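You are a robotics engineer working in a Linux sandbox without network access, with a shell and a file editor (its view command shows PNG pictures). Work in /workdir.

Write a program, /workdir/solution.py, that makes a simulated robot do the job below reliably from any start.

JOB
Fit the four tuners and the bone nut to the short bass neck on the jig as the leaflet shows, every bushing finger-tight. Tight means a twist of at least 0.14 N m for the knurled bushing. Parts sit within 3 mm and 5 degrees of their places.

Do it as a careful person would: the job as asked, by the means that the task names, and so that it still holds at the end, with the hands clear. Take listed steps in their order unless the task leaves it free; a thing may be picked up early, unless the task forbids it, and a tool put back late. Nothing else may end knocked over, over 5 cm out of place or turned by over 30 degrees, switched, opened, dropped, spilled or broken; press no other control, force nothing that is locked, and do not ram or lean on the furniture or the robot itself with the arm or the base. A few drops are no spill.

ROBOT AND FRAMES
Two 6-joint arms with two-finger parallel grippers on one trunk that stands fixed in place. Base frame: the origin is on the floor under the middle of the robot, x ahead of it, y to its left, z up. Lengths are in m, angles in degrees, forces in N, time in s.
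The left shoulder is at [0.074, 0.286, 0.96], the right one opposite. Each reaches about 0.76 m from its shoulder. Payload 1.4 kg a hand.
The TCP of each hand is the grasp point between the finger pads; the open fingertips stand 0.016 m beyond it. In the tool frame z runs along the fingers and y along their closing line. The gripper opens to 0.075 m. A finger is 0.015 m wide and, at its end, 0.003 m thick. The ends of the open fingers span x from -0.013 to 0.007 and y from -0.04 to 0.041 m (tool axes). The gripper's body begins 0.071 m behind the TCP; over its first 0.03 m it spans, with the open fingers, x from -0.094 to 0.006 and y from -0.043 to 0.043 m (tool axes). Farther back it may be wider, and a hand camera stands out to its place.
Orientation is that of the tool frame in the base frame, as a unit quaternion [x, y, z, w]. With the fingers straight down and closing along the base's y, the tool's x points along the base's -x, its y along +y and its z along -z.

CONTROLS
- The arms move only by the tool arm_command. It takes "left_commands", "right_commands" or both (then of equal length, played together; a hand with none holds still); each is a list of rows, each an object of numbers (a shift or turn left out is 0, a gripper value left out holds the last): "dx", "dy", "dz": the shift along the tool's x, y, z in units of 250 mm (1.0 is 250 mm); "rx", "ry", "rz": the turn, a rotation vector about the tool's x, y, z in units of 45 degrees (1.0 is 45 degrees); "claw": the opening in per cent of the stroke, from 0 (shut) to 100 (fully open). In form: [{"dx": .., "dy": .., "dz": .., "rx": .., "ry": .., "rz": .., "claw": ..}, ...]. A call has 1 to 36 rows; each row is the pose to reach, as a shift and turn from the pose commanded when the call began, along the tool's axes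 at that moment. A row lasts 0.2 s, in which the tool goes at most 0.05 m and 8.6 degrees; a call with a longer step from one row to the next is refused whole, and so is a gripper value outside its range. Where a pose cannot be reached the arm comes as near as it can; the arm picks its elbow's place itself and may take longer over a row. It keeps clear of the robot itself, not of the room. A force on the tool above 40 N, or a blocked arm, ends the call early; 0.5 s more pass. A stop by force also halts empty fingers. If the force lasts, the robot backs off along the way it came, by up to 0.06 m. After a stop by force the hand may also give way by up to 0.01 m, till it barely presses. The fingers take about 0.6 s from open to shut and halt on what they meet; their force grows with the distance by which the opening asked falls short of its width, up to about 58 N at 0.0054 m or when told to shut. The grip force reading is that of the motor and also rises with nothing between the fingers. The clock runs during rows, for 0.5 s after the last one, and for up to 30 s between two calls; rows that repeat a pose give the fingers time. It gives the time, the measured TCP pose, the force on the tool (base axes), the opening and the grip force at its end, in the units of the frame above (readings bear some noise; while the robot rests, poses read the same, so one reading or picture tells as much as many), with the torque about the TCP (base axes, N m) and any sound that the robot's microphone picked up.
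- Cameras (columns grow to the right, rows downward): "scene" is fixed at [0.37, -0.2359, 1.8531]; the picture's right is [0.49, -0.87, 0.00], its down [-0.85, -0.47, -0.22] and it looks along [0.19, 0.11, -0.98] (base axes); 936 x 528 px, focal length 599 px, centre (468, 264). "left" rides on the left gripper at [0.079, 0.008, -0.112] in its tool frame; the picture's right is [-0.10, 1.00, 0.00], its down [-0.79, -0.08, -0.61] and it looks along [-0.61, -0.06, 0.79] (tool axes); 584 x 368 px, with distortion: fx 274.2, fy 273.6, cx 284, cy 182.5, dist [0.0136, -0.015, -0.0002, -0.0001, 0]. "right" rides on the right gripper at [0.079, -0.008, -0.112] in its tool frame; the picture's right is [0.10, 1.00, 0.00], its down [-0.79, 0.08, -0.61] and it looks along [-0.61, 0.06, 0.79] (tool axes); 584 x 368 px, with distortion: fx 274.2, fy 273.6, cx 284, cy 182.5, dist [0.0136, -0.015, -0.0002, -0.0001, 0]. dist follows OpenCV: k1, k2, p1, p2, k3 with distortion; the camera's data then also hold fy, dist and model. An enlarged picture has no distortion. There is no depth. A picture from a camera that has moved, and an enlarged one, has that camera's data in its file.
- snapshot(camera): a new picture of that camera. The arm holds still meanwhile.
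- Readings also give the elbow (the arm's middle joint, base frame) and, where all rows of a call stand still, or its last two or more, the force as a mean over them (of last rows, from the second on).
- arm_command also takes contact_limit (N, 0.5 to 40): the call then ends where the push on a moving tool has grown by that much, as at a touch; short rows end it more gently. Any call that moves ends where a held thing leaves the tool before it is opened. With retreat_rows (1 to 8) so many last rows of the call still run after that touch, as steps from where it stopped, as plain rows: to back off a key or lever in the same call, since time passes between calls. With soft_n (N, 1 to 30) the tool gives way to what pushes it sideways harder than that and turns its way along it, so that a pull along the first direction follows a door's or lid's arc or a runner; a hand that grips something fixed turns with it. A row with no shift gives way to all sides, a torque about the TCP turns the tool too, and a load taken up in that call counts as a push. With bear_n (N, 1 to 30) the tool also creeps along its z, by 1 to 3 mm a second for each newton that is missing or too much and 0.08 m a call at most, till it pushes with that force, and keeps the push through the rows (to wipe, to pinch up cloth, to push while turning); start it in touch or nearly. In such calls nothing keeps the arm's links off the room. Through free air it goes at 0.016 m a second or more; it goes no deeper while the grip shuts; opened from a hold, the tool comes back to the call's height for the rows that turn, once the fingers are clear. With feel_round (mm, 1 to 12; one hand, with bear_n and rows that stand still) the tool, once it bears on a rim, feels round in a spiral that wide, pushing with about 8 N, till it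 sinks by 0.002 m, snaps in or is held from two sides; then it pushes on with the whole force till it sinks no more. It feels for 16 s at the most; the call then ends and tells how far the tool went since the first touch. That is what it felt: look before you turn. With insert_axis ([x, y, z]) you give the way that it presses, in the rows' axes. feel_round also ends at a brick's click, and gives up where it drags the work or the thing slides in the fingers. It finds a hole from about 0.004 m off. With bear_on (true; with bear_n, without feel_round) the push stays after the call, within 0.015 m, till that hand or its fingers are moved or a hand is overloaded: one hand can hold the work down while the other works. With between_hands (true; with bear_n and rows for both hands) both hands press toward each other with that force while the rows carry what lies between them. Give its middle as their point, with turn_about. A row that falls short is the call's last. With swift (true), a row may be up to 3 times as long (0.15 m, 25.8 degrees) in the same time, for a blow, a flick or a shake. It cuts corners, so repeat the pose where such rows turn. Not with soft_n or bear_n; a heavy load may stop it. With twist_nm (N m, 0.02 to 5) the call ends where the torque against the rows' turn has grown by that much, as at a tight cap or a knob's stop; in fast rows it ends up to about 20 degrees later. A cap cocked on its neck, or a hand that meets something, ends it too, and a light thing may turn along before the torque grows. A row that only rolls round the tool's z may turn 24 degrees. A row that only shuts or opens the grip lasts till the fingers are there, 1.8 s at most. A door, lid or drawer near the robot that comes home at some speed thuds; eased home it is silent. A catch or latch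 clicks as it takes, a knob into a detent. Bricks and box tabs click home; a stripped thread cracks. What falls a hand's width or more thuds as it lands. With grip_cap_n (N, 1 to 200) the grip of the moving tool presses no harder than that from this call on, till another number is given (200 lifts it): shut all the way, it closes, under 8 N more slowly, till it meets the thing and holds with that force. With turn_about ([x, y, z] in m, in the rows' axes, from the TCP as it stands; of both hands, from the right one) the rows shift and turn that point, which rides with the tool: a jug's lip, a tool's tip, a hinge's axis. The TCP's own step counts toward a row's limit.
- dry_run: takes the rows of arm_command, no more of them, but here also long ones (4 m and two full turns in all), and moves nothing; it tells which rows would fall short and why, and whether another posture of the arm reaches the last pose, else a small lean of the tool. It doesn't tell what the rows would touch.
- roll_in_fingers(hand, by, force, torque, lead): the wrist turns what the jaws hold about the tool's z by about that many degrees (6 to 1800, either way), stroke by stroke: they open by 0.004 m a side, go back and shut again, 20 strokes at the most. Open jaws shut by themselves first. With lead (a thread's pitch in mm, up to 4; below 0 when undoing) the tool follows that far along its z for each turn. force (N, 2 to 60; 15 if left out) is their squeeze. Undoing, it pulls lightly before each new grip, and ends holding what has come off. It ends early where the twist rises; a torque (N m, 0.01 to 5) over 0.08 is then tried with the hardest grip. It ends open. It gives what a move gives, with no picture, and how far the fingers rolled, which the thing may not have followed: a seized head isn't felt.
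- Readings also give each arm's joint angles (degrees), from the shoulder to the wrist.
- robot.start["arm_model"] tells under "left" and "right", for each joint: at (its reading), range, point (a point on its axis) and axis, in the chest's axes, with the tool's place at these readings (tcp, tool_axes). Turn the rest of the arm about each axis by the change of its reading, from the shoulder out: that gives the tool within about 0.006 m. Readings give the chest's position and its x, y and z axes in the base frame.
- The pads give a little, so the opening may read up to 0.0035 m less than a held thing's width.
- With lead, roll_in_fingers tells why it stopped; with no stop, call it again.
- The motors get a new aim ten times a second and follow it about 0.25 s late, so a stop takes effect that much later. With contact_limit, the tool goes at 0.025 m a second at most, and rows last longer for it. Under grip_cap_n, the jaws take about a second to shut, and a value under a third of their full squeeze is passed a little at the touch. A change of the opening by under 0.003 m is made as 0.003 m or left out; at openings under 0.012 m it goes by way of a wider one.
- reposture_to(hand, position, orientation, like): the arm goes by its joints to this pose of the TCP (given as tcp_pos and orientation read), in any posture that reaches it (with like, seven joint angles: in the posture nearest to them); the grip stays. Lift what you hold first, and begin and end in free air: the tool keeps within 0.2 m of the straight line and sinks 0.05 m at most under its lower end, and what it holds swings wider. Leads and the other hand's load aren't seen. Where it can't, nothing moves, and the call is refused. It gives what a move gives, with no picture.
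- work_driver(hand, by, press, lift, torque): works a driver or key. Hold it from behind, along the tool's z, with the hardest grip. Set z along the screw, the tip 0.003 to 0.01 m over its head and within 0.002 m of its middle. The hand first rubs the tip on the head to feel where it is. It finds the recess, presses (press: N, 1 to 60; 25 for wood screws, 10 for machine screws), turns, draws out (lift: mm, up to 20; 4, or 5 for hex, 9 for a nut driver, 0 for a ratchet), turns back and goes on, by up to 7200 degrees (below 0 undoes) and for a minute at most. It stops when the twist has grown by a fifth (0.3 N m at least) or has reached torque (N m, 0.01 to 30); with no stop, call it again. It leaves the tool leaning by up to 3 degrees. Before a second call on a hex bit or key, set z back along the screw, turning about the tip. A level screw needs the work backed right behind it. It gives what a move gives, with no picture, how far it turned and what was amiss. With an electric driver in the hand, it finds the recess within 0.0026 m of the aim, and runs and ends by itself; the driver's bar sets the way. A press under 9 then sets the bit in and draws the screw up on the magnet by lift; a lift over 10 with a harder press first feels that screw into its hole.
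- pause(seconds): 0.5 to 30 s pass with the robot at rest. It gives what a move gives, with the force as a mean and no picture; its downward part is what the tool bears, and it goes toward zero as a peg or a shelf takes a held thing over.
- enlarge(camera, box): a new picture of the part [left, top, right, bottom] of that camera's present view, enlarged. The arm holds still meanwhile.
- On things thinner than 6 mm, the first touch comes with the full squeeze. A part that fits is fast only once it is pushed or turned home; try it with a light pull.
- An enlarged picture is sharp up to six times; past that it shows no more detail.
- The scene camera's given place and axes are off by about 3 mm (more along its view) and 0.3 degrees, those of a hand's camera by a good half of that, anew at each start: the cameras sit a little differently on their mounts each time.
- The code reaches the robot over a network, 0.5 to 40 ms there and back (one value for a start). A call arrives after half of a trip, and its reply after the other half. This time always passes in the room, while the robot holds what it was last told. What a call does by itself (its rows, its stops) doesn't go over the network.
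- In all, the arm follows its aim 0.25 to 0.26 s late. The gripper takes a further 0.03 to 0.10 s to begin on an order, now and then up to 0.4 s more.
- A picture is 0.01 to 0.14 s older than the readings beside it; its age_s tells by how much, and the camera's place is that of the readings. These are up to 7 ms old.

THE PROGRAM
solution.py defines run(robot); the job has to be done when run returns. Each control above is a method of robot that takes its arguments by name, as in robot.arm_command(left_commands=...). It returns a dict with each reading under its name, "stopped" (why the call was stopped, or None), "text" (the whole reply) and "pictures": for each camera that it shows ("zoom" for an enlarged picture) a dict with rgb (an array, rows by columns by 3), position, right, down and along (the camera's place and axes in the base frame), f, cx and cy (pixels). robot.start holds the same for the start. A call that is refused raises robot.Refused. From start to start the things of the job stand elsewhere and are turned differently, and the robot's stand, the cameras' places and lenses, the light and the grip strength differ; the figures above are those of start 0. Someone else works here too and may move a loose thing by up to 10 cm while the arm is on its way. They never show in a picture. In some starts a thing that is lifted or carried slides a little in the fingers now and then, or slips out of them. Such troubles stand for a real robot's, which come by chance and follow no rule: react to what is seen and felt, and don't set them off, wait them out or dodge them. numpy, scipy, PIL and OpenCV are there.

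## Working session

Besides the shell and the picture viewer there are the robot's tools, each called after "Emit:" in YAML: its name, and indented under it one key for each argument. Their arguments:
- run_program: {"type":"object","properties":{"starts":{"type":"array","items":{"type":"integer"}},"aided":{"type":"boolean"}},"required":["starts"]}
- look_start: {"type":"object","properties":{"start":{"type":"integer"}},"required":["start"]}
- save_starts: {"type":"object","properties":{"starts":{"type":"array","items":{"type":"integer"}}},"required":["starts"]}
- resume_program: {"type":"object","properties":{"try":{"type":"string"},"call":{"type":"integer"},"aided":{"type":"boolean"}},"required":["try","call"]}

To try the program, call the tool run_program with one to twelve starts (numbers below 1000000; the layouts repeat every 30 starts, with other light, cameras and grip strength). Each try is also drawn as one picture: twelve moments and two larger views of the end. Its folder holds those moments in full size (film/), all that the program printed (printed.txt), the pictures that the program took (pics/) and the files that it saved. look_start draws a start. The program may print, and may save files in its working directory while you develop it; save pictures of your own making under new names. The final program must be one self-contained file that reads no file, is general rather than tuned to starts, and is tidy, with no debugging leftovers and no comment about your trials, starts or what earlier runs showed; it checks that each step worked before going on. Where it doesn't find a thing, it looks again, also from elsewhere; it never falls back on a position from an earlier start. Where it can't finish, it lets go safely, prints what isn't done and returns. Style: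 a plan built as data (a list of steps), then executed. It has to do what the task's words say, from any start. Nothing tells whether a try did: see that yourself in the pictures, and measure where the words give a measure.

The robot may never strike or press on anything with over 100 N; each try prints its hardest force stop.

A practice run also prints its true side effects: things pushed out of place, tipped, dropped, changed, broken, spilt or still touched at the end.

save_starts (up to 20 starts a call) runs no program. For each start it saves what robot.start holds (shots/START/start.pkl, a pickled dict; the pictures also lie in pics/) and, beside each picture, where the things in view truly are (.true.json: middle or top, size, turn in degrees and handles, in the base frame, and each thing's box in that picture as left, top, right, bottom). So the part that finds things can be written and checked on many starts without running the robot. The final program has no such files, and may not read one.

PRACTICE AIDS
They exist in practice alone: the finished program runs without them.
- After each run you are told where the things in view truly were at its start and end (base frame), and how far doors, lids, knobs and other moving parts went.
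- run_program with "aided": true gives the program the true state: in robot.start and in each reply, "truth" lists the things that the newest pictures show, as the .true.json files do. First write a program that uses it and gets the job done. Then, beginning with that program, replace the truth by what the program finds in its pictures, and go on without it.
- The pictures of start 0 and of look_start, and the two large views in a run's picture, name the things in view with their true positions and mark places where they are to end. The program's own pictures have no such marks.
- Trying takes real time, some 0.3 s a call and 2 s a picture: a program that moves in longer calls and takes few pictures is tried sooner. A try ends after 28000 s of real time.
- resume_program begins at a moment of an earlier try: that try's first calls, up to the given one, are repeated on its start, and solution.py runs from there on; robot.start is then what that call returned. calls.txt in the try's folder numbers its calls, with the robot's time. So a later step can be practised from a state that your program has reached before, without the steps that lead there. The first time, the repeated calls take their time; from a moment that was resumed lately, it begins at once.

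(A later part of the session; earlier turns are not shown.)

```bash
cd /workdir; cat src/30_arm.py src/90_plan.py
```

```text
# ---------------------------------------------------------------- the arms (joints in degrees)

UPPER_ARM, FOREARM, CRANK, WRIST, HAND, TCP_OFFSET = 0.264, 0.2522, 13.76, 0.0739, 0.1664, 0.044
LEAST_BEND, BEND = 10, np.array([0, -0.49, 1, -0.51, 0, 0])
LIMITS = np.array([[-148, -88, CRANK + LEAST_BEND, -88, 2, -118], [173, 118, 175, 88, 178, 118]])
FOLDED = np.array([-120.0, 8, 96, 61, 90, 0])
STIFFNESS = np.array([80.0, 80, 80, 10, 10, 10]) * DEG
BACKLASH = np.array([0.11, 0.06, 0.01, 0.02, 0.09, 0.05])
SCATTER = np.array([0.12, 0.22, 0.4, 0.25, 0.15, 0.14])
MOST_BIAS = np.array([0.15, 0.25, 0, 0.3, 0.15, 0.15])
LEAST_STEP = np.array([0.15, 0.45, 0.5, 0.2, 0.15, 0.15])
JOINT_SETS = [np.flatnonzero(chosen) for chosen in itertools.product((0, 1), repeat=6)][1:]
TRIMS = 14
STROKE = 0.075
PAD = np.array([2.0, 0.0, 10.3]) * MM
NO_LOAD = (0.0, (0, 0, 0))
DOWN, SIDEWAYS = np.eye(6)[[1, 4]]

# An arm that rests further than this behind its aim counts as blocked.  Under a heavy load, the
# joints that are to stay are therefore left to their friction.
MOST_LEAD, EASED = np.array([0.06, 9 * DEG]), np.array([0, 0.7, 0.7, 0.7, 0, 0])

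# What the filter learns: joint offsets, the shoulder's pose, two link lengths, the give of three
# joints under gravity, a rest that holds only near the present posture, and a shift of the tool.
ERROR_START = np.r_[np.zeros(6), 2 * MM, 0, -3 * MM, 0, -0.7 * DEG, 0, 0, 0, 0.06, 0, 0.24, np.zeros(9)]
ERROR_SPREAD = np.r_[0.6, 0.8, 0.6, 3.2, 1.6, 2.2, spread(6, 2, 0.35, 0.15), MM, MM,
                     0.04, 0.1, 0.2, spread(0.8, 0.8, 0.17, 0.17), 3.5 * MM, 1.5 * MM, 2 * MM]
LOCAL, TOOL_SHIFT = slice(17, 23), slice(23, 26)
UPRIGHT = np.array([0.0, 30, 90, 60, 90, 0])


def shoulder(side):
    return np.array([0.06, -0.3 * side, 0.96])


def chain(side, q, longer=(0.0, 0.0)):
    """The tool's pose, and each joint's axis with a point on it; side is 1 for the right arm."""
    swing = shift(*shoulder(side)) @ turn("z", side * q[0])
    pitches = np.array([q[1], q[1] + q[2] - CRANK, q[1] + q[2] + q[3]]) * DEG
    lengths = np.array([UPPER_ARM + longer[0], FOREARM + longer[1], WRIST])
    local = np.zeros((6, 3))
    local[2:5, 0], local[2:5, 2] = (lengths * np.sin(pitches)).cumsum(), (lengths * np.cos(pitches)).cumsum()
    local[1:, 0] += 0.02
    local[5] = local[4]
    wrist = swing @ shift(*local[4]) @ turn("y", pitches[2] / DEG) @ turn("x", side * (q[4] - 90))
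    axes = np.array([(0, 0, side), *[swing[:3, 1]] * 3, side * wrist[:3, 0], side * wrist[:3, 2]])
    return wrist @ turn("z", side * q[5]) @ shift(TCP_OFFSET, 0, HAND), axes, apply(swing, local)


def joints_for(side, pose):
    """The joint angles for a pose of the tool; the elbow comes out straight where it is too far."""
    wrist = apply(pose, (-TCP_OFFSET, 0, -HAND)) - shoulder(side)
    swing = np.arctan2(wrist[1], wrist[0]) / DEG
    local = turn("z", -swing) @ pose
    across, pitch = np.arcsin(np.clip(-local[1, 2], -1, 1)), np.arctan2(local[0, 2], local[2, 2]) % (2 * np.pi)
    roll = heading(turn("x", -across / DEG) @ turn("y", -pitch / DEG) @ local)
    out, up = np.hypot(*wrist[:2]) - 0.02 - WRIST * np.sin(pitch), wrist[2] - WRIST * np.cos(pitch)
    bend = np.arccos(np.clip((out ** 2 + up ** 2 - UPPER_ARM ** 2 - FOREARM ** 2)
                             / (2 * UPPER_ARM * FOREARM), -1, 1))
    lift = np.arctan2(out, up) - np.arctan2(FOREARM * np.sin(bend), UPPER_ARM + FOREARM * np.cos(bend))
    return np.array([side * swing, lift / DEG, bend / DEG + CRANK, (pitch - lift - bend) / DEG - CRANK,
                     side * across / DEG + 90, side * roll])


def jacobian(side, q, point=(0, 0, 0)):
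    """The shift of a point that rides with the tool, and the tool's turn, for one degree of each joint."""
    tool, axes, points = chain(side, q)
    return np.vstack([np.cross(axes, apply(tool, point) - points).T, axes.T]) * DEG


def damped(slope, miss, damping):
    """The damped least-squares step that makes up for a miss."""
    return slope.T @ np.linalg.solve(slope @ slope.T + damping ** 2 * np.eye(len(miss)), miss)


def gravity(side, q, load=NO_LOAD):
    """The torques on the joints from the arm's own weight, and from a load (kg, place in tool axes)."""
    tool, axes, points = chain(side, q)
    places = np.vstack([points[2:5], apply(tool, [(-0.041, 0, -0.11), load[1]])])
    lever = places[:, None] - points
    torques = 9.81 * (axes[:, 1] * lever[..., 0] - axes[:, 0] * lever[..., 1])
    carried = np.arange(6) <= np.array([[1], [2], [3], [5]])
    return np.array([1.1, 0.68, 0.22, 1.0]) @ (torques[:4] * carried), load[0] * torques[4]


def room(q):
    """How many degrees the joints keep from their limits."""
    return min((q - LIMITS[0]).min(), (LIMITS[1] - q).min())


class Arm:
    """One arm: where it truly is, and moves that allow for its friction.

    aim holds what the joints were last told; after a halt that is known only roughly, and the arm
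    is adrift.  q holds their readings plus the nudge, and is what postures are planned in.
    pose() gives the hand's place among the things, as learned from pictures.
    """

    def __init__(self, robot, name):
        self.robot, self.name, self.side = robot, name, 1 if name == "right" else -1
        self.errors, self.doubt = ERROR_START.copy(), np.diag(ERROR_SPREAD ** 2)
        self.q = self.reading = self.aim = self.mount = self.held = self.grip = self.taken_from = self.held_width = None
        self.play, self.bias, self.bias_doubt = np.zeros(6), np.zeros(6), np.full(6, 0.01)
        self.load, self.adrift, self.offset_slope = NO_LOAD, True, jacobian(self.side, UPRIGHT)[:3]
        self.read(robot.start)
        self.last_seen_at = self.q

    def read(self, reply):
        rounded = np.delete(reply[self.name + "_joint angles"], 2)
        miss = reply[self.name + "_tcp_pos"] - chain(self.side, rounded)[0][:3, 3]
        self.reading = rounded + damped(jacobian(self.side, rounded)[:3], miss, 0.0035)
        q = self.reading + self.nudge(self.reading)
        if self.q is not None:
            step = q - self.q
            self.play = np.clip(self.play - step * (np.abs(step) > 0.07), -BACKLASH, BACKLASH)
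        self.q, self.width = q, reply[self.name + "_grip_width"]
        self.force, self.moment = (np.array(reply[self.name + key]) for key in ("_ft_force", "_moment"))
        if self.held:
            self.held.pose = self.pose() @ self.grip

    # ---- where the hand is

    def nudge(self, reading, errors=None):
        """How far the joints stand from a reading, so that their offsets hardly shift an upright tool.

        It grows as the elbow straightens, and follows the reading by about a degree a row.
        """
        errors = self.errors if errors is None else errors
        twist = np.r_[errors[TOOL_SHIFT] - self.offset_slope @ errors[:6], 0, 0, 0]
        return damped(jacobian(self.side, reading), twist, 0.01 * DEG)

    def lost_bend(self, q):
        """The square of the least bend that the nudge leaves the elbow; below zero where it straightens it."""
        return 4 * self.nudge(q)[2] * (q[2] - CRANK)

    def reachable(self, q):
        """The posture within the joints' limits; where the elbow would be too straight, the hand falls short."""
        for _ in range(3):
            q = q + max(CRANK + np.sqrt(LEAST_BEND ** 2 + max(self.lost_bend(q), 0)) - q[2], 0) * BEND
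        return np.clip(q, *LIMITS)

    def reading_for(self, q):
        reading = q = self.reachable(q)
        for _ in range(3):
            elbow = (q[2] + CRANK + np.sqrt(max((q[2] - CRANK) ** 2 - self.lost_bend(reading), 0))) / 2
            reading = q - self.nudge(reading + (elbow - reading[2]) * BEND)
        return reading

    def pose(self, q=None, errors=None):
        if q is None:
            q = self.q if errors is None else self.reading + self.nudge(self.reading, errors)
        errors = self.errors if errors is None else errors
        bent = q + errors[:6] + self.play
        bent[1:4] += errors[14:17] * sum(gravity(self.side, q, self.load))[1:4]
        tool = motion(errors[6:12], shoulder(self.side)) @ chain(self.side, bent, errors[12:14])[0]
        return motion(errors[LOCAL], tool[:3, 3]) @ tool

    def solve(self, pose, rounds=3):
        """The posture in which the hand is at that pose."""
        q = joints_for(self.side, pose)
        for _ in range(rounds):
            q = joints_for(self.side, chain(self.side, q)[0] @ inverse(self.pose(q)) @ pose)
        return q

    def eye(self):
        """The camera's pose, how it depends on the errors, and its covariance."""
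        fade = np.ones(len(self.errors))
        fade[LOCAL] = np.exp(-np.sqrt(np.sum((self.q - self.last_seen_at) ** 2) + 9) / 50)
        self.last_seen_at = self.q
        self.errors = ERROR_START + fade * (self.errors - ERROR_START)
        self.doubt = self.doubt * np.outer(fade, fade) + np.diag((1 - fade ** 2) * ERROR_SPREAD ** 2)
        eye = self.pose() @ self.mount
        slope = np.stack([gap(self.pose(errors=self.errors + 0.01 * step) @ self.mount, eye) / (0.01 * step.sum())
                          for step in np.diag(ERROR_SPREAD)], 1)
        return eye, slope, slope @ self.doubt @ slope.T

    def learn(self, slope, miss, information):
        """Takes in how far the camera was found from where it was thought to be."""
        noise = slope @ self.doubt @ slope.T + np.diag(spread(0.25, 0.25, 0.05, 0.05) ** 2)
        gain = self.doubt @ slope.T @ information @ np.linalg.inv(noise @ information + np.eye(6))
        self.errors = self.errors + gain @ miss
        self.doubt = self.doubt - gain @ slope @ self.doubt
        self.q = self.reading + self.nudge(self.reading)
        if self.held:
            self.held.pose = self.pose() @ self.grip

    def hold(self, part, mass, middle=(0, 0, 0)):
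        """Notes that the fingers have shut on a part, which has brought it to their middle."""
        self.held, self.grip = part, inverse(self.pose()) @ part.pose
        self.taken_from, self.held_width = part.pose, self.width
        self.grip[1, 3] -= apply(self.grip, middle)[1]
        self.load = (mass, apply(self.grip, middle))
        part.pose = self.pose() @ self.grip

    def holding(self):
        return self.held is not None and abs(self.width - self.held_width) < min(0.5 * self.held_width, 0.005)

    @property
    def laden(self):
        return self.load[0] > 0.2

    # ---- moves

    def lead(self, q, way):
        """How far the joints' aim has to lead so that they come to rest at q, each going that way or not at all."""
        own, load = gravity(self.side, q, self.load)
        torque, way = np.abs(own + load), np.where(way == 0, EASED * self.laden, way)
        ahead = np.array([0.22, 0.25, 0.6, 0.42, 0.6, 0.5]) + np.array([0, 0.085, 0, 0.42, 0.4, 0]) * torque
        behind = np.array([0.22, 0.0, 0.82, 0.35, 0.6, 0.5]) + np.array([0, 0.148, 0, 0.62, 0.4, 0]) * torque
        return self.bias - load / STIFFNESS + (ahead - behind) / 2 + way * (ahead + behind) / 2

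    def aim_for(self, q, way):
        return self.reading_for(q) + self.lead(q, way)

    def rows_between(self, start, end, pace):
        """The tool's poses from one aim to another, close enough for a row each and for the nudge to keep up."""
        count = 1
        while True:
            aims = np.linspace(start, end, count + 1)
            poses = [chain(self.side, aim)[0] for aim in aims]
            gaps = np.array([gap(b, a) for a, b in zip(poses, poses[1:])]).reshape(-1, 2, 3)
            nudges = np.abs(np.diff([[*self.nudge(aim), 100 / (aim[2] - CRANK)] for aim in aims], axis=0))
            excess = max((np.linalg.norm(gaps, axis=2) / (0.049, 8.4 * DEG)).max() / pace,
                         (nudges[:, :6].max(1) + nudges[:, 6]).max() / 1.1)
            if excess < 1:
                return poses[1:]
            count = int(count * excess) + 1

    def send(self, aims, width=None, hold=2, pace=1.0, wait=0, **options):
        """Goes through the aims, in as many rows as the limits of a row ask for."""
        poses, last = [chain(self.side, self.aim)[0]] * (1 + wait), self.aim
        for aim in aims:
            aim = np.clip(aim, *LIMITS)
            poses, last = poses + self.rows_between(last, aim, pace), aim
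        poses += poses[-1:] * hold
        self.aim = last
        for first in range(0, len(poses) - 1, 36):
            rows = []
            for pose in poses[first + 1:first + 37]:
                twist = gap(inverse(poses[first]) @ pose, np.eye(4)) / np.repeat([0.25, 45 * DEG], 3)
                rows.append(dict(zip(("dx", "dy", "dz", "rx", "ry", "rz"), twist.tolist())))
                if width is not None:
                    rows[-1]["claw"] = float(np.clip(100 * width / STROKE, 0, 100))
            reply = self.robot.arm_command(**{self.name + "_commands": rows}, **options)
            self.read(reply)
            if reply["stopped"]:
                self.aim, self.adrift = self.reading, True
                raise Halt(f"the {self.name} arm was stopped: {reply['stopped']}")

    def reposture(self, q):
        """Goes to a posture by the robot's own means, after which its aim is known again."""
        tool = chain(self.side, q)[0]
        self.read(self.robot.reposture_to(
            hand=self.name, position=tool[:3, 3].tolist(), like=np.insert(q, 2, 0).tolist(),
            orientation=Rotation.from_matrix(tool[:3, :3]).as_quat().tolist()))
        self.aim, self.adrift = np.array(q, float), False

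    def find_aim(self):
        """Ends being adrift; the hand has to be in free air."""
        if self.adrift:
            self.reposture(np.clip(self.aim_for(self.q, 0), LIMITS[0] + 1, LIMITS[1] - 1))

    def aims_along(self, path):
        aims = []
        for start, end in zip([self.q] + list(path), path):
            way = np.sign(end - start) * (np.abs(end - start) > 0.12)
            if np.abs(end - start).max() > 12:
                aims.append(self.aim_for(start + (end - start) * 3 / np.abs(end - start).max(), way))
            if way.any():
                pieces = int(abs(end[2] - start[2]) / 25) + 1
                aims += [self.aim_for(q, way) for q in np.linspace(start, end, pieces + 1)[1:]]
        return aims

    def follow(self, path, **options):
        """Goes through the postures of a path."""
        aims = self.aims_along(path)
        self.send(aims + (aims[-1:] + [self.aim_for(path[-1], 0)]) * self.laden, **options)

    def line(self, target, pace=0.4, **options):
        """Goes straight to a pose."""
        start = self.pose()
        way = gap(target, start)
        count = int(max(np.linalg.norm(way[:3]) / 0.015, np.linalg.norm(way[3:]) / (6 * DEG))) + 1
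        self.follow([self.solve(motion(way * share, start[:3, 3]) @ start)
                     for share in np.arange(1, count + 1) / count], pace=pace, **options)

    def lifted(self, q, height, joints=(1, 3)):
        """The posture with the pads that much higher, by the shoulder and the wrist alone."""
        q, goal = np.array(q, float), apply(chain(self.side, q)[0], PAD) + (0, 0, height)
        rows = slice(2 if len(joints) == 1 else 0, 3)
        for _ in range(3):
            miss = goal - apply(chain(self.side, q)[0], PAD)
            q[list(joints)] += np.linalg.lstsq(jacobian(self.side, q, PAD)[rows, joints], miss[rows], rcond=None)[0]
        return q

    def rise(self, height, **options):
        """Goes straight up or down, while the joints that land least exactly stay stuck."""
        count = int(abs(height) / 0.012) + 1
        self.follow([self.lifted(self.q, height * (i + 1) / count) for i in range(count)], **options)

    def press(self, depth, push=0.0):
        """Lowers the hand by the shoulder alone, which then pushes as if to go further by push."""
        self.send([self.aim_for(self.q, 0)] + [self.aim_for(self.lifted(self.q, -share * (depth + push), (1,)), DOWN)
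                                               for share in np.linspace(0, 1, 5)])

    def bear(self, push):
        """After a move down, has the shoulder push as if to go further by that much."""
        self.send([self.aim + self.lifted(self.q, -push, (1,)) - self.q])

    def sway(self, change):
        """While the shoulder pushes, has some joints draw the hand slowly to either side."""
        self.send([self.aim + side * change for side in (1, -1, 0)], pace=0.05)

    def twist(self, angle):
        """While the shoulder pushes, turns the held part to and fro about the upright."""
        self.sway(damped(jacobian(self.side, self.q, self.grip[:3, 3]), angle * DEG * np.eye(6)[5], 0.02 * DEG))

    def step(self, change):
        """Turns some joints a little and leaves the others stuck."""
        way, start = np.sign(change), self.q
        goal = start + (self.play + change + way * BACKLASH) * np.abs(way)
        lead = self.lead(goal, way)
        further = way * (way * (self.aim - self.reading - (goal - start + lead)) + 0.18).clip(0)
        expected = self.reading_for(goal) + further
        self.send([expected + lead])
        moved = way * (self.q - start) > 0.1
        gain = moved * self.bias_doubt / (self.bias_doubt + SCATTER ** 2)
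        self.bias = (self.bias + gain * (expected - self.reading).clip(-1, 1)).clip(-MOST_BIAS, MOST_BIAS)
        self.bias_doubt = (1 - gain) * self.bias_doubt + 0.02 * SCATTER ** 2

    def miss(self, target, point, hover=None):
        """How far a point of the hand is from its target, and how the joints change that.

        With hover, the hand should stand that much higher, on the arc along which press() goes.
        """
        miss, slope = gap(target @ shift(*point), self.pose() @ shift(*point)), jacobian(self.side, self.q, point)
        if hover is None:
            return miss, slope
        shear = np.eye(6)
        shear[:, 2] = -slope[:, 1] / slope[2, 1]
        shear[2, 2] = 1
        return shear @ miss + hover * np.eye(6)[2], shear @ slope

    def overreach(self, change):
        """How much a step would leave the laden arm too far behind its aim."""
        if not self.laden:
            return 0.0
        lag = jacobian(self.side, self.q) @ self.lead(self.q, np.sign(change))
        return max((np.linalg.norm(lag.reshape(2, 3), axis=1) / MOST_LEAD).max() - 1, 0) ** 2

    def settle(self, target, tolerance, point=PAD, hover=None, tries=TRIMS):
        """Trims the hand's pose, by the joints that land most exactly and ever less strictly.

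        It tells how many steps that took.
        """
        for steps in range(tries):
            miss, slope = self.miss(target, point, hover)
            miss, slope = miss / tolerance, slope / tolerance[:, None]
            if np.abs(miss).max() < max(1, 0.7 + 0.1 * steps):
                return steps
            options = []
            for joints in JOINT_SETS:
                some, change = slope[:, joints], np.zeros(6)
                change[joints] = damped(some, miss, 0.14)
                change[joints] = np.copysign(np.abs(change).clip(LEAST_STEP, 6), change)[joints]
                rest = np.abs(miss - slope @ change)
                cost = 4 * np.sum((rest - 0.5).clip(0) ** 2) + 0.3 * rest @ rest + 2000 * self.overreach(change)
                options.append((cost + 0.15 * np.sum((some * SCATTER[joints]) ** 2), change))
            self.step(min(options, key=lambda option: option[0])[1])
        return tries

    def fingers(self, width, hold=3, **options):
        self.send([self.aim], width, hold, **options)
# ---------------------------------------------------------------- the plan

Step = collections.namedtuple("Step", "name action index fits")
POSTS = range(4)
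PLAN = ([Step(f"tuner {i + 1} in its pocket", fit_tuner, i, "tuner") for i in POSTS]
        + [Step("the neck over the posts", fit_neck, 0, "neck"),
           Step("the neck in line", functools.partial(align_neck, limit=0.003), 0, None)]
        + [Step(f"washer {i + 1} on its post", fit_washer, i, "washer") for i in POSTS]
        + [step for i in POSTS for step in (Step(f"bushing {i + 1} on its post", fit_bushing, i, "bushing"),
                                            Step(f"bushing {i + 1} tight", tighten, i, None))]
        + [Step("the nut in its slot", fit_nut, 0, "nut"), Step("the neck still in line", align_neck, 0, None)])
TRIES = 8


def stand_down(cell, arm):
    """Frees a hand after a setback: what it still holds goes back where it came from."""
    if arm.aim is not None and arm.holding():
        set_down(cell, arm, arm.taken_from)
    elif arm.aim is not None and np.abs(arm.q - FOLDED).max() > 5:
        let_go(arm, min(arm.width / MM + 12, STROKE / MM))
        withdraw(arm)
    if arm.aim is not None:
        arm.find_aim()
    cell.park(arm)


def take_stock(cell, step):
    """Frees the hands and looks for everything anew, first in the seat that the step is to fill."""
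    for arm in cell.arms:
        stand_down(cell, arm)
    cell.loose = []
    if cell.fitted and step.fits:
        check_seat(cell, step.fits, step.index)
    cell.survey(step.fits if cell.fitted else None)
    for _ in range(3):
        for part in [part for part in cell.loose if part.kind in TIPPED]:
            stand_up(cell, part)
            cell.loose.pop()
            cell.survey(step.fits)


def carry_out(cell, step):
    """Does a step, and tries again after a setback."""
    for attempt in range(TRIES):
        try:
            if attempt or not cell.fitted:
                take_stock(cell, step)
            if (step.fits, step.index) not in cell.fitted:
                step.action(cell, step.index)
            return True
        except (Setback, cell.robot.Refused) as trouble:
            print(f"{step.name}: {trouble}")
    return False


def run(robot):
    cell = Cell(robot)
    left = list(itertools.dropwhile(lambda step: carry_out(cell, step), PLAN))
    for arm in 3 * cell.arms:
        with contextlib.suppress(Setback, robot.Refused):
            stand_down(cell, arm)
    print("Not done: " + "; ".join(step.name for step in left) if left else "The job is done.")
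```

```bash
cd /workdir; cat src/60_moves.py
```

```text
# ---------------------------------------------------------------- taking and placing

HOVER = 0.006
FACE, TIPS, THREADS = CORK_TOP + HEAD_FACE, BOARD + POST_TOP, BOARD + THREAD_TOP

# For each kind: where the first one goes on the jig, and how far off it may be seen there (mm).
SEATS = {
    "tuner": ((0, 0, BOARD), (3, 3, 3)),
    "neck": ((0, 0, CORK_TOP), (3, 3, 3)),
    "washer": ((0, 0, FACE), (3, 3, 6)),
    "bushing": ((0, 0, THREADS - 2.5), (3, 3, 6)),
    "nut": ((NECK_AXIS, SLOT, CORK_TOP + SLOT_FLOOR), (2.1, 1.3, 3)),
}

# Where a part is tried, one after the other (mm ahead and aside); the camera tells distance least well.
GROPING = ((-0.2, 0), (-2.2, 0), (1.8, 0), (-4.2, 0), (-1, 0.9), (-1, -0.9), (-6, 0), (3.5, 0))
NUT_GROPING = ((0.4, 0), (0.4, 0.4), (0.4, -0.4), (-0.4, 0), (1.2, 0), (0.4, 1), (0.4, -1), (-1, 0), (1.8, 0))


def seat(cell, kind, index):
    return cell.jig.pose @ shift(*np.multiply(SEATS[kind][0], MM)) @ shift(y=-PITCH * MM * index)


def locate(cell, arm, part):
    """Corrects a loose part's pose from the hand's camera; a washer on the rest's ridge goes with the rest."""
    ridge = BENCH + RIDGE * MM
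    rest = [t for t in cell.loose if t.kind == "rest" or (t.kind == "washer" and abs(t.place[2] - ridge) < 0.3 * MM)]
    sigma = spread(3, 0, 0, 1 if part in rest else 4 * (part.kind in PERIOD))
    return cell.refit(arm, [cell.look(arm)], rest if part in rest else [part], sigma) > 0.3


def shut(arm, hold):
    """Closes the fingers and tells whether they are as far apart as the part is wide."""
    arm.fingers(max(hold.width - 7, 0) * MM, 6, grip_cap_n=hold.force)
    return -3.5 < arm.width / MM - hold.width < 1.5


def reach(cell, arm, part, grip):
    """Brings the open fingers round a part; where trims do not get there, they come down on it from above."""
    def height():
        return -arm.miss(part.pose @ grip, PAD)[0][2]

    arm.rise(0.004 - height())
    locate(cell, arm, part)
    if arm.settle(part.pose @ grip, spread(1.2, 0.9, 1.5, 1.5), tries=8) < 8:
        return True
    for _ in range(3):
        arm.rise(0.01)
        locate(cell, arm, part)
        arm.settle(part.pose @ grip, spread(1.2, 3, 1.5, 1.5), hover=0.009)
        arm.press(height())
        if height() > 0.0015:
            arm.bear(height() + 0.001)
        if (np.abs(arm.miss(part.pose @ grip, PAD)[0]) < spread(3, 2.5, 3, 3)).all():
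            return True
    return False


def take(cell, part, leg):
    """Closes the fingers on a loose part and lifts it."""
    arm, grip = leg.arm, leg.grip
    cell.missed.append(part.pose @ grip)
    cell.travel(arm, arm.lifted(arm.solve(part.pose @ grip), 0.045), width=leg.hold.opening * MM)
    if not locate(cell, arm, part):
        raise Setback(f"the {part.kind} is not where it was")
    if arm.settle(arm.pose(arm.lifted(arm.solve(part.pose @ grip), 0.045)), spread(2.5, 10, 2, 2)) == TRIMS:
        arm.adrift = True
        raise Setback(f"the {arm.name} arm does not go where it is told")
    if not reach(cell, arm, part, grip):
        raise Setback(f"the hand does not get to the {part.kind}")
    if leg.hold.flush:
        arm.press(0.002 - arm.miss(part.pose @ grip, PAD)[0][2])
    if not shut(arm, leg.hold):
        raise Setback(f"the fingers missed the {part.kind}")
    if leg.hold.squares:
        squaring = np.r_[0, 0, 0, np.cross((part.pose @ grip)[:3, 1], arm.pose()[:3, 1])]
        part.pose = motion(squaring, part.place) @ part.pose
    cell.missed.pop()
    cell.loose.remove(part)
    arm.hold(part, MASS.get(part.kind.split()[0], 0.0))
    arm.rise(0.02)


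def inspect(cell, arm, anchors=None):
    """Looks where the hand is, and how the part sits in it."""
    part = arm.held
    if not arm.holding():
        raise Setback(f"the {part.kind} has slipped out of the fingers")
    views, sigma = [cell.look(arm, anchors)], spread(1, 2, 2, 3 * (part.kind == "tuner"))
    if cell.refit(arm, views, [part], sigma) < 0.3:
        cell.refit(arm, views, [part], 3 * sigma, 0.45)


def hand_for(arm, leg, height, ahead=0.0, aside=0.0):
    """The hand's pose that has the held part that high over its goal, and off it ahead of the hand and aside."""
    across = (leg.goal @ leg.grip)[:3, 1]
    move = np.r_[ahead * np.cross(across, (0, 0, 1)) + aside * across + (0, 0, height), -leg.tilt * DEG * across]
    return motion(move, leg.goal[:3, 3]) @ leg.goal @ inverse(arm.grip)


def over_goal(arm, leg):
    return arm.held.place[2] - leg.goal[2, 3]


def line_up(cell, arm, leg, entry, tolerance, offset):
    """Looks and trims till a press will take the held part through its place's entry, that high over the goal."""
    steps = []
    for wider in (1, 1.2, 1.4, 1.6):
        inspect(cell, arm, list(cell.fitted.values()))
        steps.append(arm.settle(hand_for(arm, leg, entry, *offset), wider * tolerance, arm.grip[:3, 3], HOVER))
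        if steps.count(TRIMS) > 1:
            raise Setback(f"something keeps the {arm.held.kind} from its place")
        if not steps[-1]:
            return


def has_sunk(cell, arm, leg, height):
    """Whether the held part is less than that high over its goal, at once or after some coaxing.

    The nut is swayed into its slot, along which nothing centres it; the other parts are pushed harder.
    A tuner is also twisted, since the fingers hide its key, and with it how it is turned.
    """
    kind = arm.held.kind
    coaxing = [(arm.sway, 3 * SIDEWAYS) if kind == "nut" else (arm.bear, 0.008)] + [(arm.twist, 7)] * (kind == "tuner")
    while True:
        inspect(cell, arm, list(cell.fitted.values()))
        if over_goal(arm, leg) < height:
            off = apply(inverse(leg.goal), arm.held.place)
            return abs(off[0]) < 0.0013 if kind == "nut" else np.hypot(*off[:2]) < 0.009
        if not coaxing:
            return False
        move, amount = coaxing.pop(0)
        move(amount)


def insert(cell, arm, leg, entry, depth, tolerance, offsets=GROPING):
    """Carries the held part over its place and presses it in through the entry, by that depth."""
    cell.travel(arm, arm.lifted(arm.solve(hand_for(arm, leg, entry)), 0.024))
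    for offset in np.multiply(offsets, MM):
        line_up(cell, arm, leg, entry, tolerance, offset)
        arm.press(over_goal(arm, leg) - entry + depth, 0.004)
        if has_sunk(cell, arm, leg, entry - 0.55 * depth):
            return
        arm.rise(0.008 + max(entry - over_goal(arm, leg), 0))
    raise Setback(f"the {arm.held.kind} does not go into its place")


def let_go(arm, width):
    """Stops pushing, and bearing a load, and opens the fingers."""
    way, arm.load = DOWN * (not arm.laden), NO_LOAD
    arm.send([arm.aim_for(arm.q, way)], hold=1)
    part, arm.held = arm.held, None
    arm.fingers(width * MM)
    return part


def accept(cell, part, index):
    """Counts a part as fitted if it is in its seat."""
    place = seat(cell, part.kind, index)
    off = gap(part.pose, place)
    if (np.abs(off[:3]) < np.multiply(SEATS[part.kind][1], MM)).all() and np.linalg.norm(off[3:]) < 4 * DEG:
        cell.loose.remove(part)
        part.pose, cell.fitted[part.kind, index] = place, part
    return part not in cell.loose


def is_bone(view, nut, neck):
    """Whether a nut is paler than the head; the floor of the empty slot has much the same outline."""
    spots = [apply(nut.pose, (0, 0, NUT_HIGH * MM)), apply(neck.pose, (-0.03, -0.15, HEAD_FACE * MM))]
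    nut_blue, head_blue = view.colours(view.project(spots)[None], 2.0)[0, :, 2]
    return nut_blue > 1.35 * head_blue


def check_seat(cell, kind, index):
    """Looks from above whether a part sits in its seat; one that is only close to it stays loose."""
    part, anchor = Thing(kind, seat(cell, kind, index)), cell.fitted.get(("neck", 0), cell.jig)
    others = [t for t in cell.fitted.values() if t is not anchor] + [GROUND]
    view = cell.clear_view(part.place, anchor, others + [part])
    moves = grid(part.place, part.pose[:3, :3], (0.012, 0.004, 0, 0, 0, 0), (0.5 * MM,) * 6)
    fit = best_fit([view], [part], others + [anchor], part.place, spread(6, 0, 0, 2), moves, 2.5)
    cell.loose = [t for t in cell.loose if t.kind != kind or np.linalg.norm(t.place - part.place) > 0.02]
    if fit.quality < 0.47 or (kind == "nut" and not is_bone(view, part.moved(fit.move), anchor)):
        return False
    cell.loose.append(part.moved(fit.move))
    return accept(cell, cell.loose[-1], index)


def leave_fitted(cell, leg, index, height):
    """Lets go of the held part and lifts the hand; its camera, or else the scene's, has to show the part seated."""
    part = let_go(leg.arm, leg.hold.release)
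    part.pose = seat(cell, part.kind, index)
    cell.loose.append(part)
    leg.arm.rise(height)
    if part.kind != "nut":
        with contextlib.suppress(Setback):
            views = [cell.look(leg.arm, list(cell.fitted.values()))]
            sigma = spread(1, SEATS[part.kind][1][2] / 3, 1, 2 * (part.kind in PERIOD))
            if cell.refit(leg.arm, views, [part], sigma) > 0.35 and accept(cell, part, index):
                return
    if not check_seat(cell, part.kind, index):
        raise Setback(f"the {part.kind} does not sit in its place")


def withdraw(arm):
    """Draws the open fingers back along themselves, and lifts the hand."""
    arm.line(arm.pose() @ shift(z=-0.02))
    arm.rise(0.03)


def set_down(cell, arm, goal):
    """Puts the held part down, upright, at a free place."""
    if arm.held.kind == "neck" and points_away(arm.held, goal):
        swing_neck(arm, goal)
    cell.travel(arm, arm.lifted(arm.solve(goal @ inverse(arm.grip)), 0.02))
    with contextlib.suppress(Setback):
        inspect(cell, arm)
    hand, middle = goal @ inverse(arm.grip), arm.load[1] if arm.laden else arm.grip[:3, 3]
    arm.settle(hand, spread(1.5, 15, 2, 4), middle, 0.015, 5)
    arm.press(-arm.miss(hand, middle)[0][2], 0.002)
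    part = let_go(arm, arm.width / MM + 16)
    part.pose = standing(*part.place[:2], heading(part.pose), goal[2, 3] - BENCH)
    cell.loose.append(part)
    withdraw(arm)


def choose(cell, parts, goal):
    """The first of the parts that can be brought toward the goal, and its next carry."""
    for part in parts:
        leg = Planner(cell, part).leg(goal)
        if leg.cost < np.inf:
            return part, leg
    raise Setback(f"no arm can take the {parts[0].kind} where it has to go")


def fetch(cell, kind, goal):
    """Has an arm take a loose part of that kind, in a grip with which it can be fitted at the goal."""
    parts = cell.loose_parts(kind, goal)
    for _ in range(4):
        part, leg = choose(cell, parts, goal)
        if not cell.take_turn(leg.arm):
            part, leg = choose(cell, parts, goal)
            cell.take_turn(leg.arm)
        take(cell, part, leg)
        if leg.last:
            return leg.arm, leg
        set_down(cell, leg.arm, leg.goal)
        parts = [part]
    raise Setback(f"no grip was found for the {kind}")


def stand_up(cell, part):
    """Takes a part that has fallen over and sets it down upright."""
    arm, leg = fetch(cell, part.kind, Planner(cell, part).upright_goal())
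    upright = TIPPED[part.kind]
    arm.held, arm.grip = Thing(part.kind.split()[0], part.pose @ upright), arm.grip @ upright
    leg.goal, leg.grip = leg.goal @ upright, inverse(upright) @ leg.grip
    arm.taken_from = hand_for(arm, leg, 0) @ arm.grip
    set_down(cell, arm, arm.taken_from)


def fit_tuner(cell, index):
    arm, leg = fetch(cell, "tuner", seat(cell, "tuner", index))
    insert(cell, arm, leg, (RIM - BOARD) * MM, (RIM - BOARD) * MM, spread(0.75, 3.5, 1.5, 1.2))
    leave_fitted(cell, leg, index, 0.04)
```

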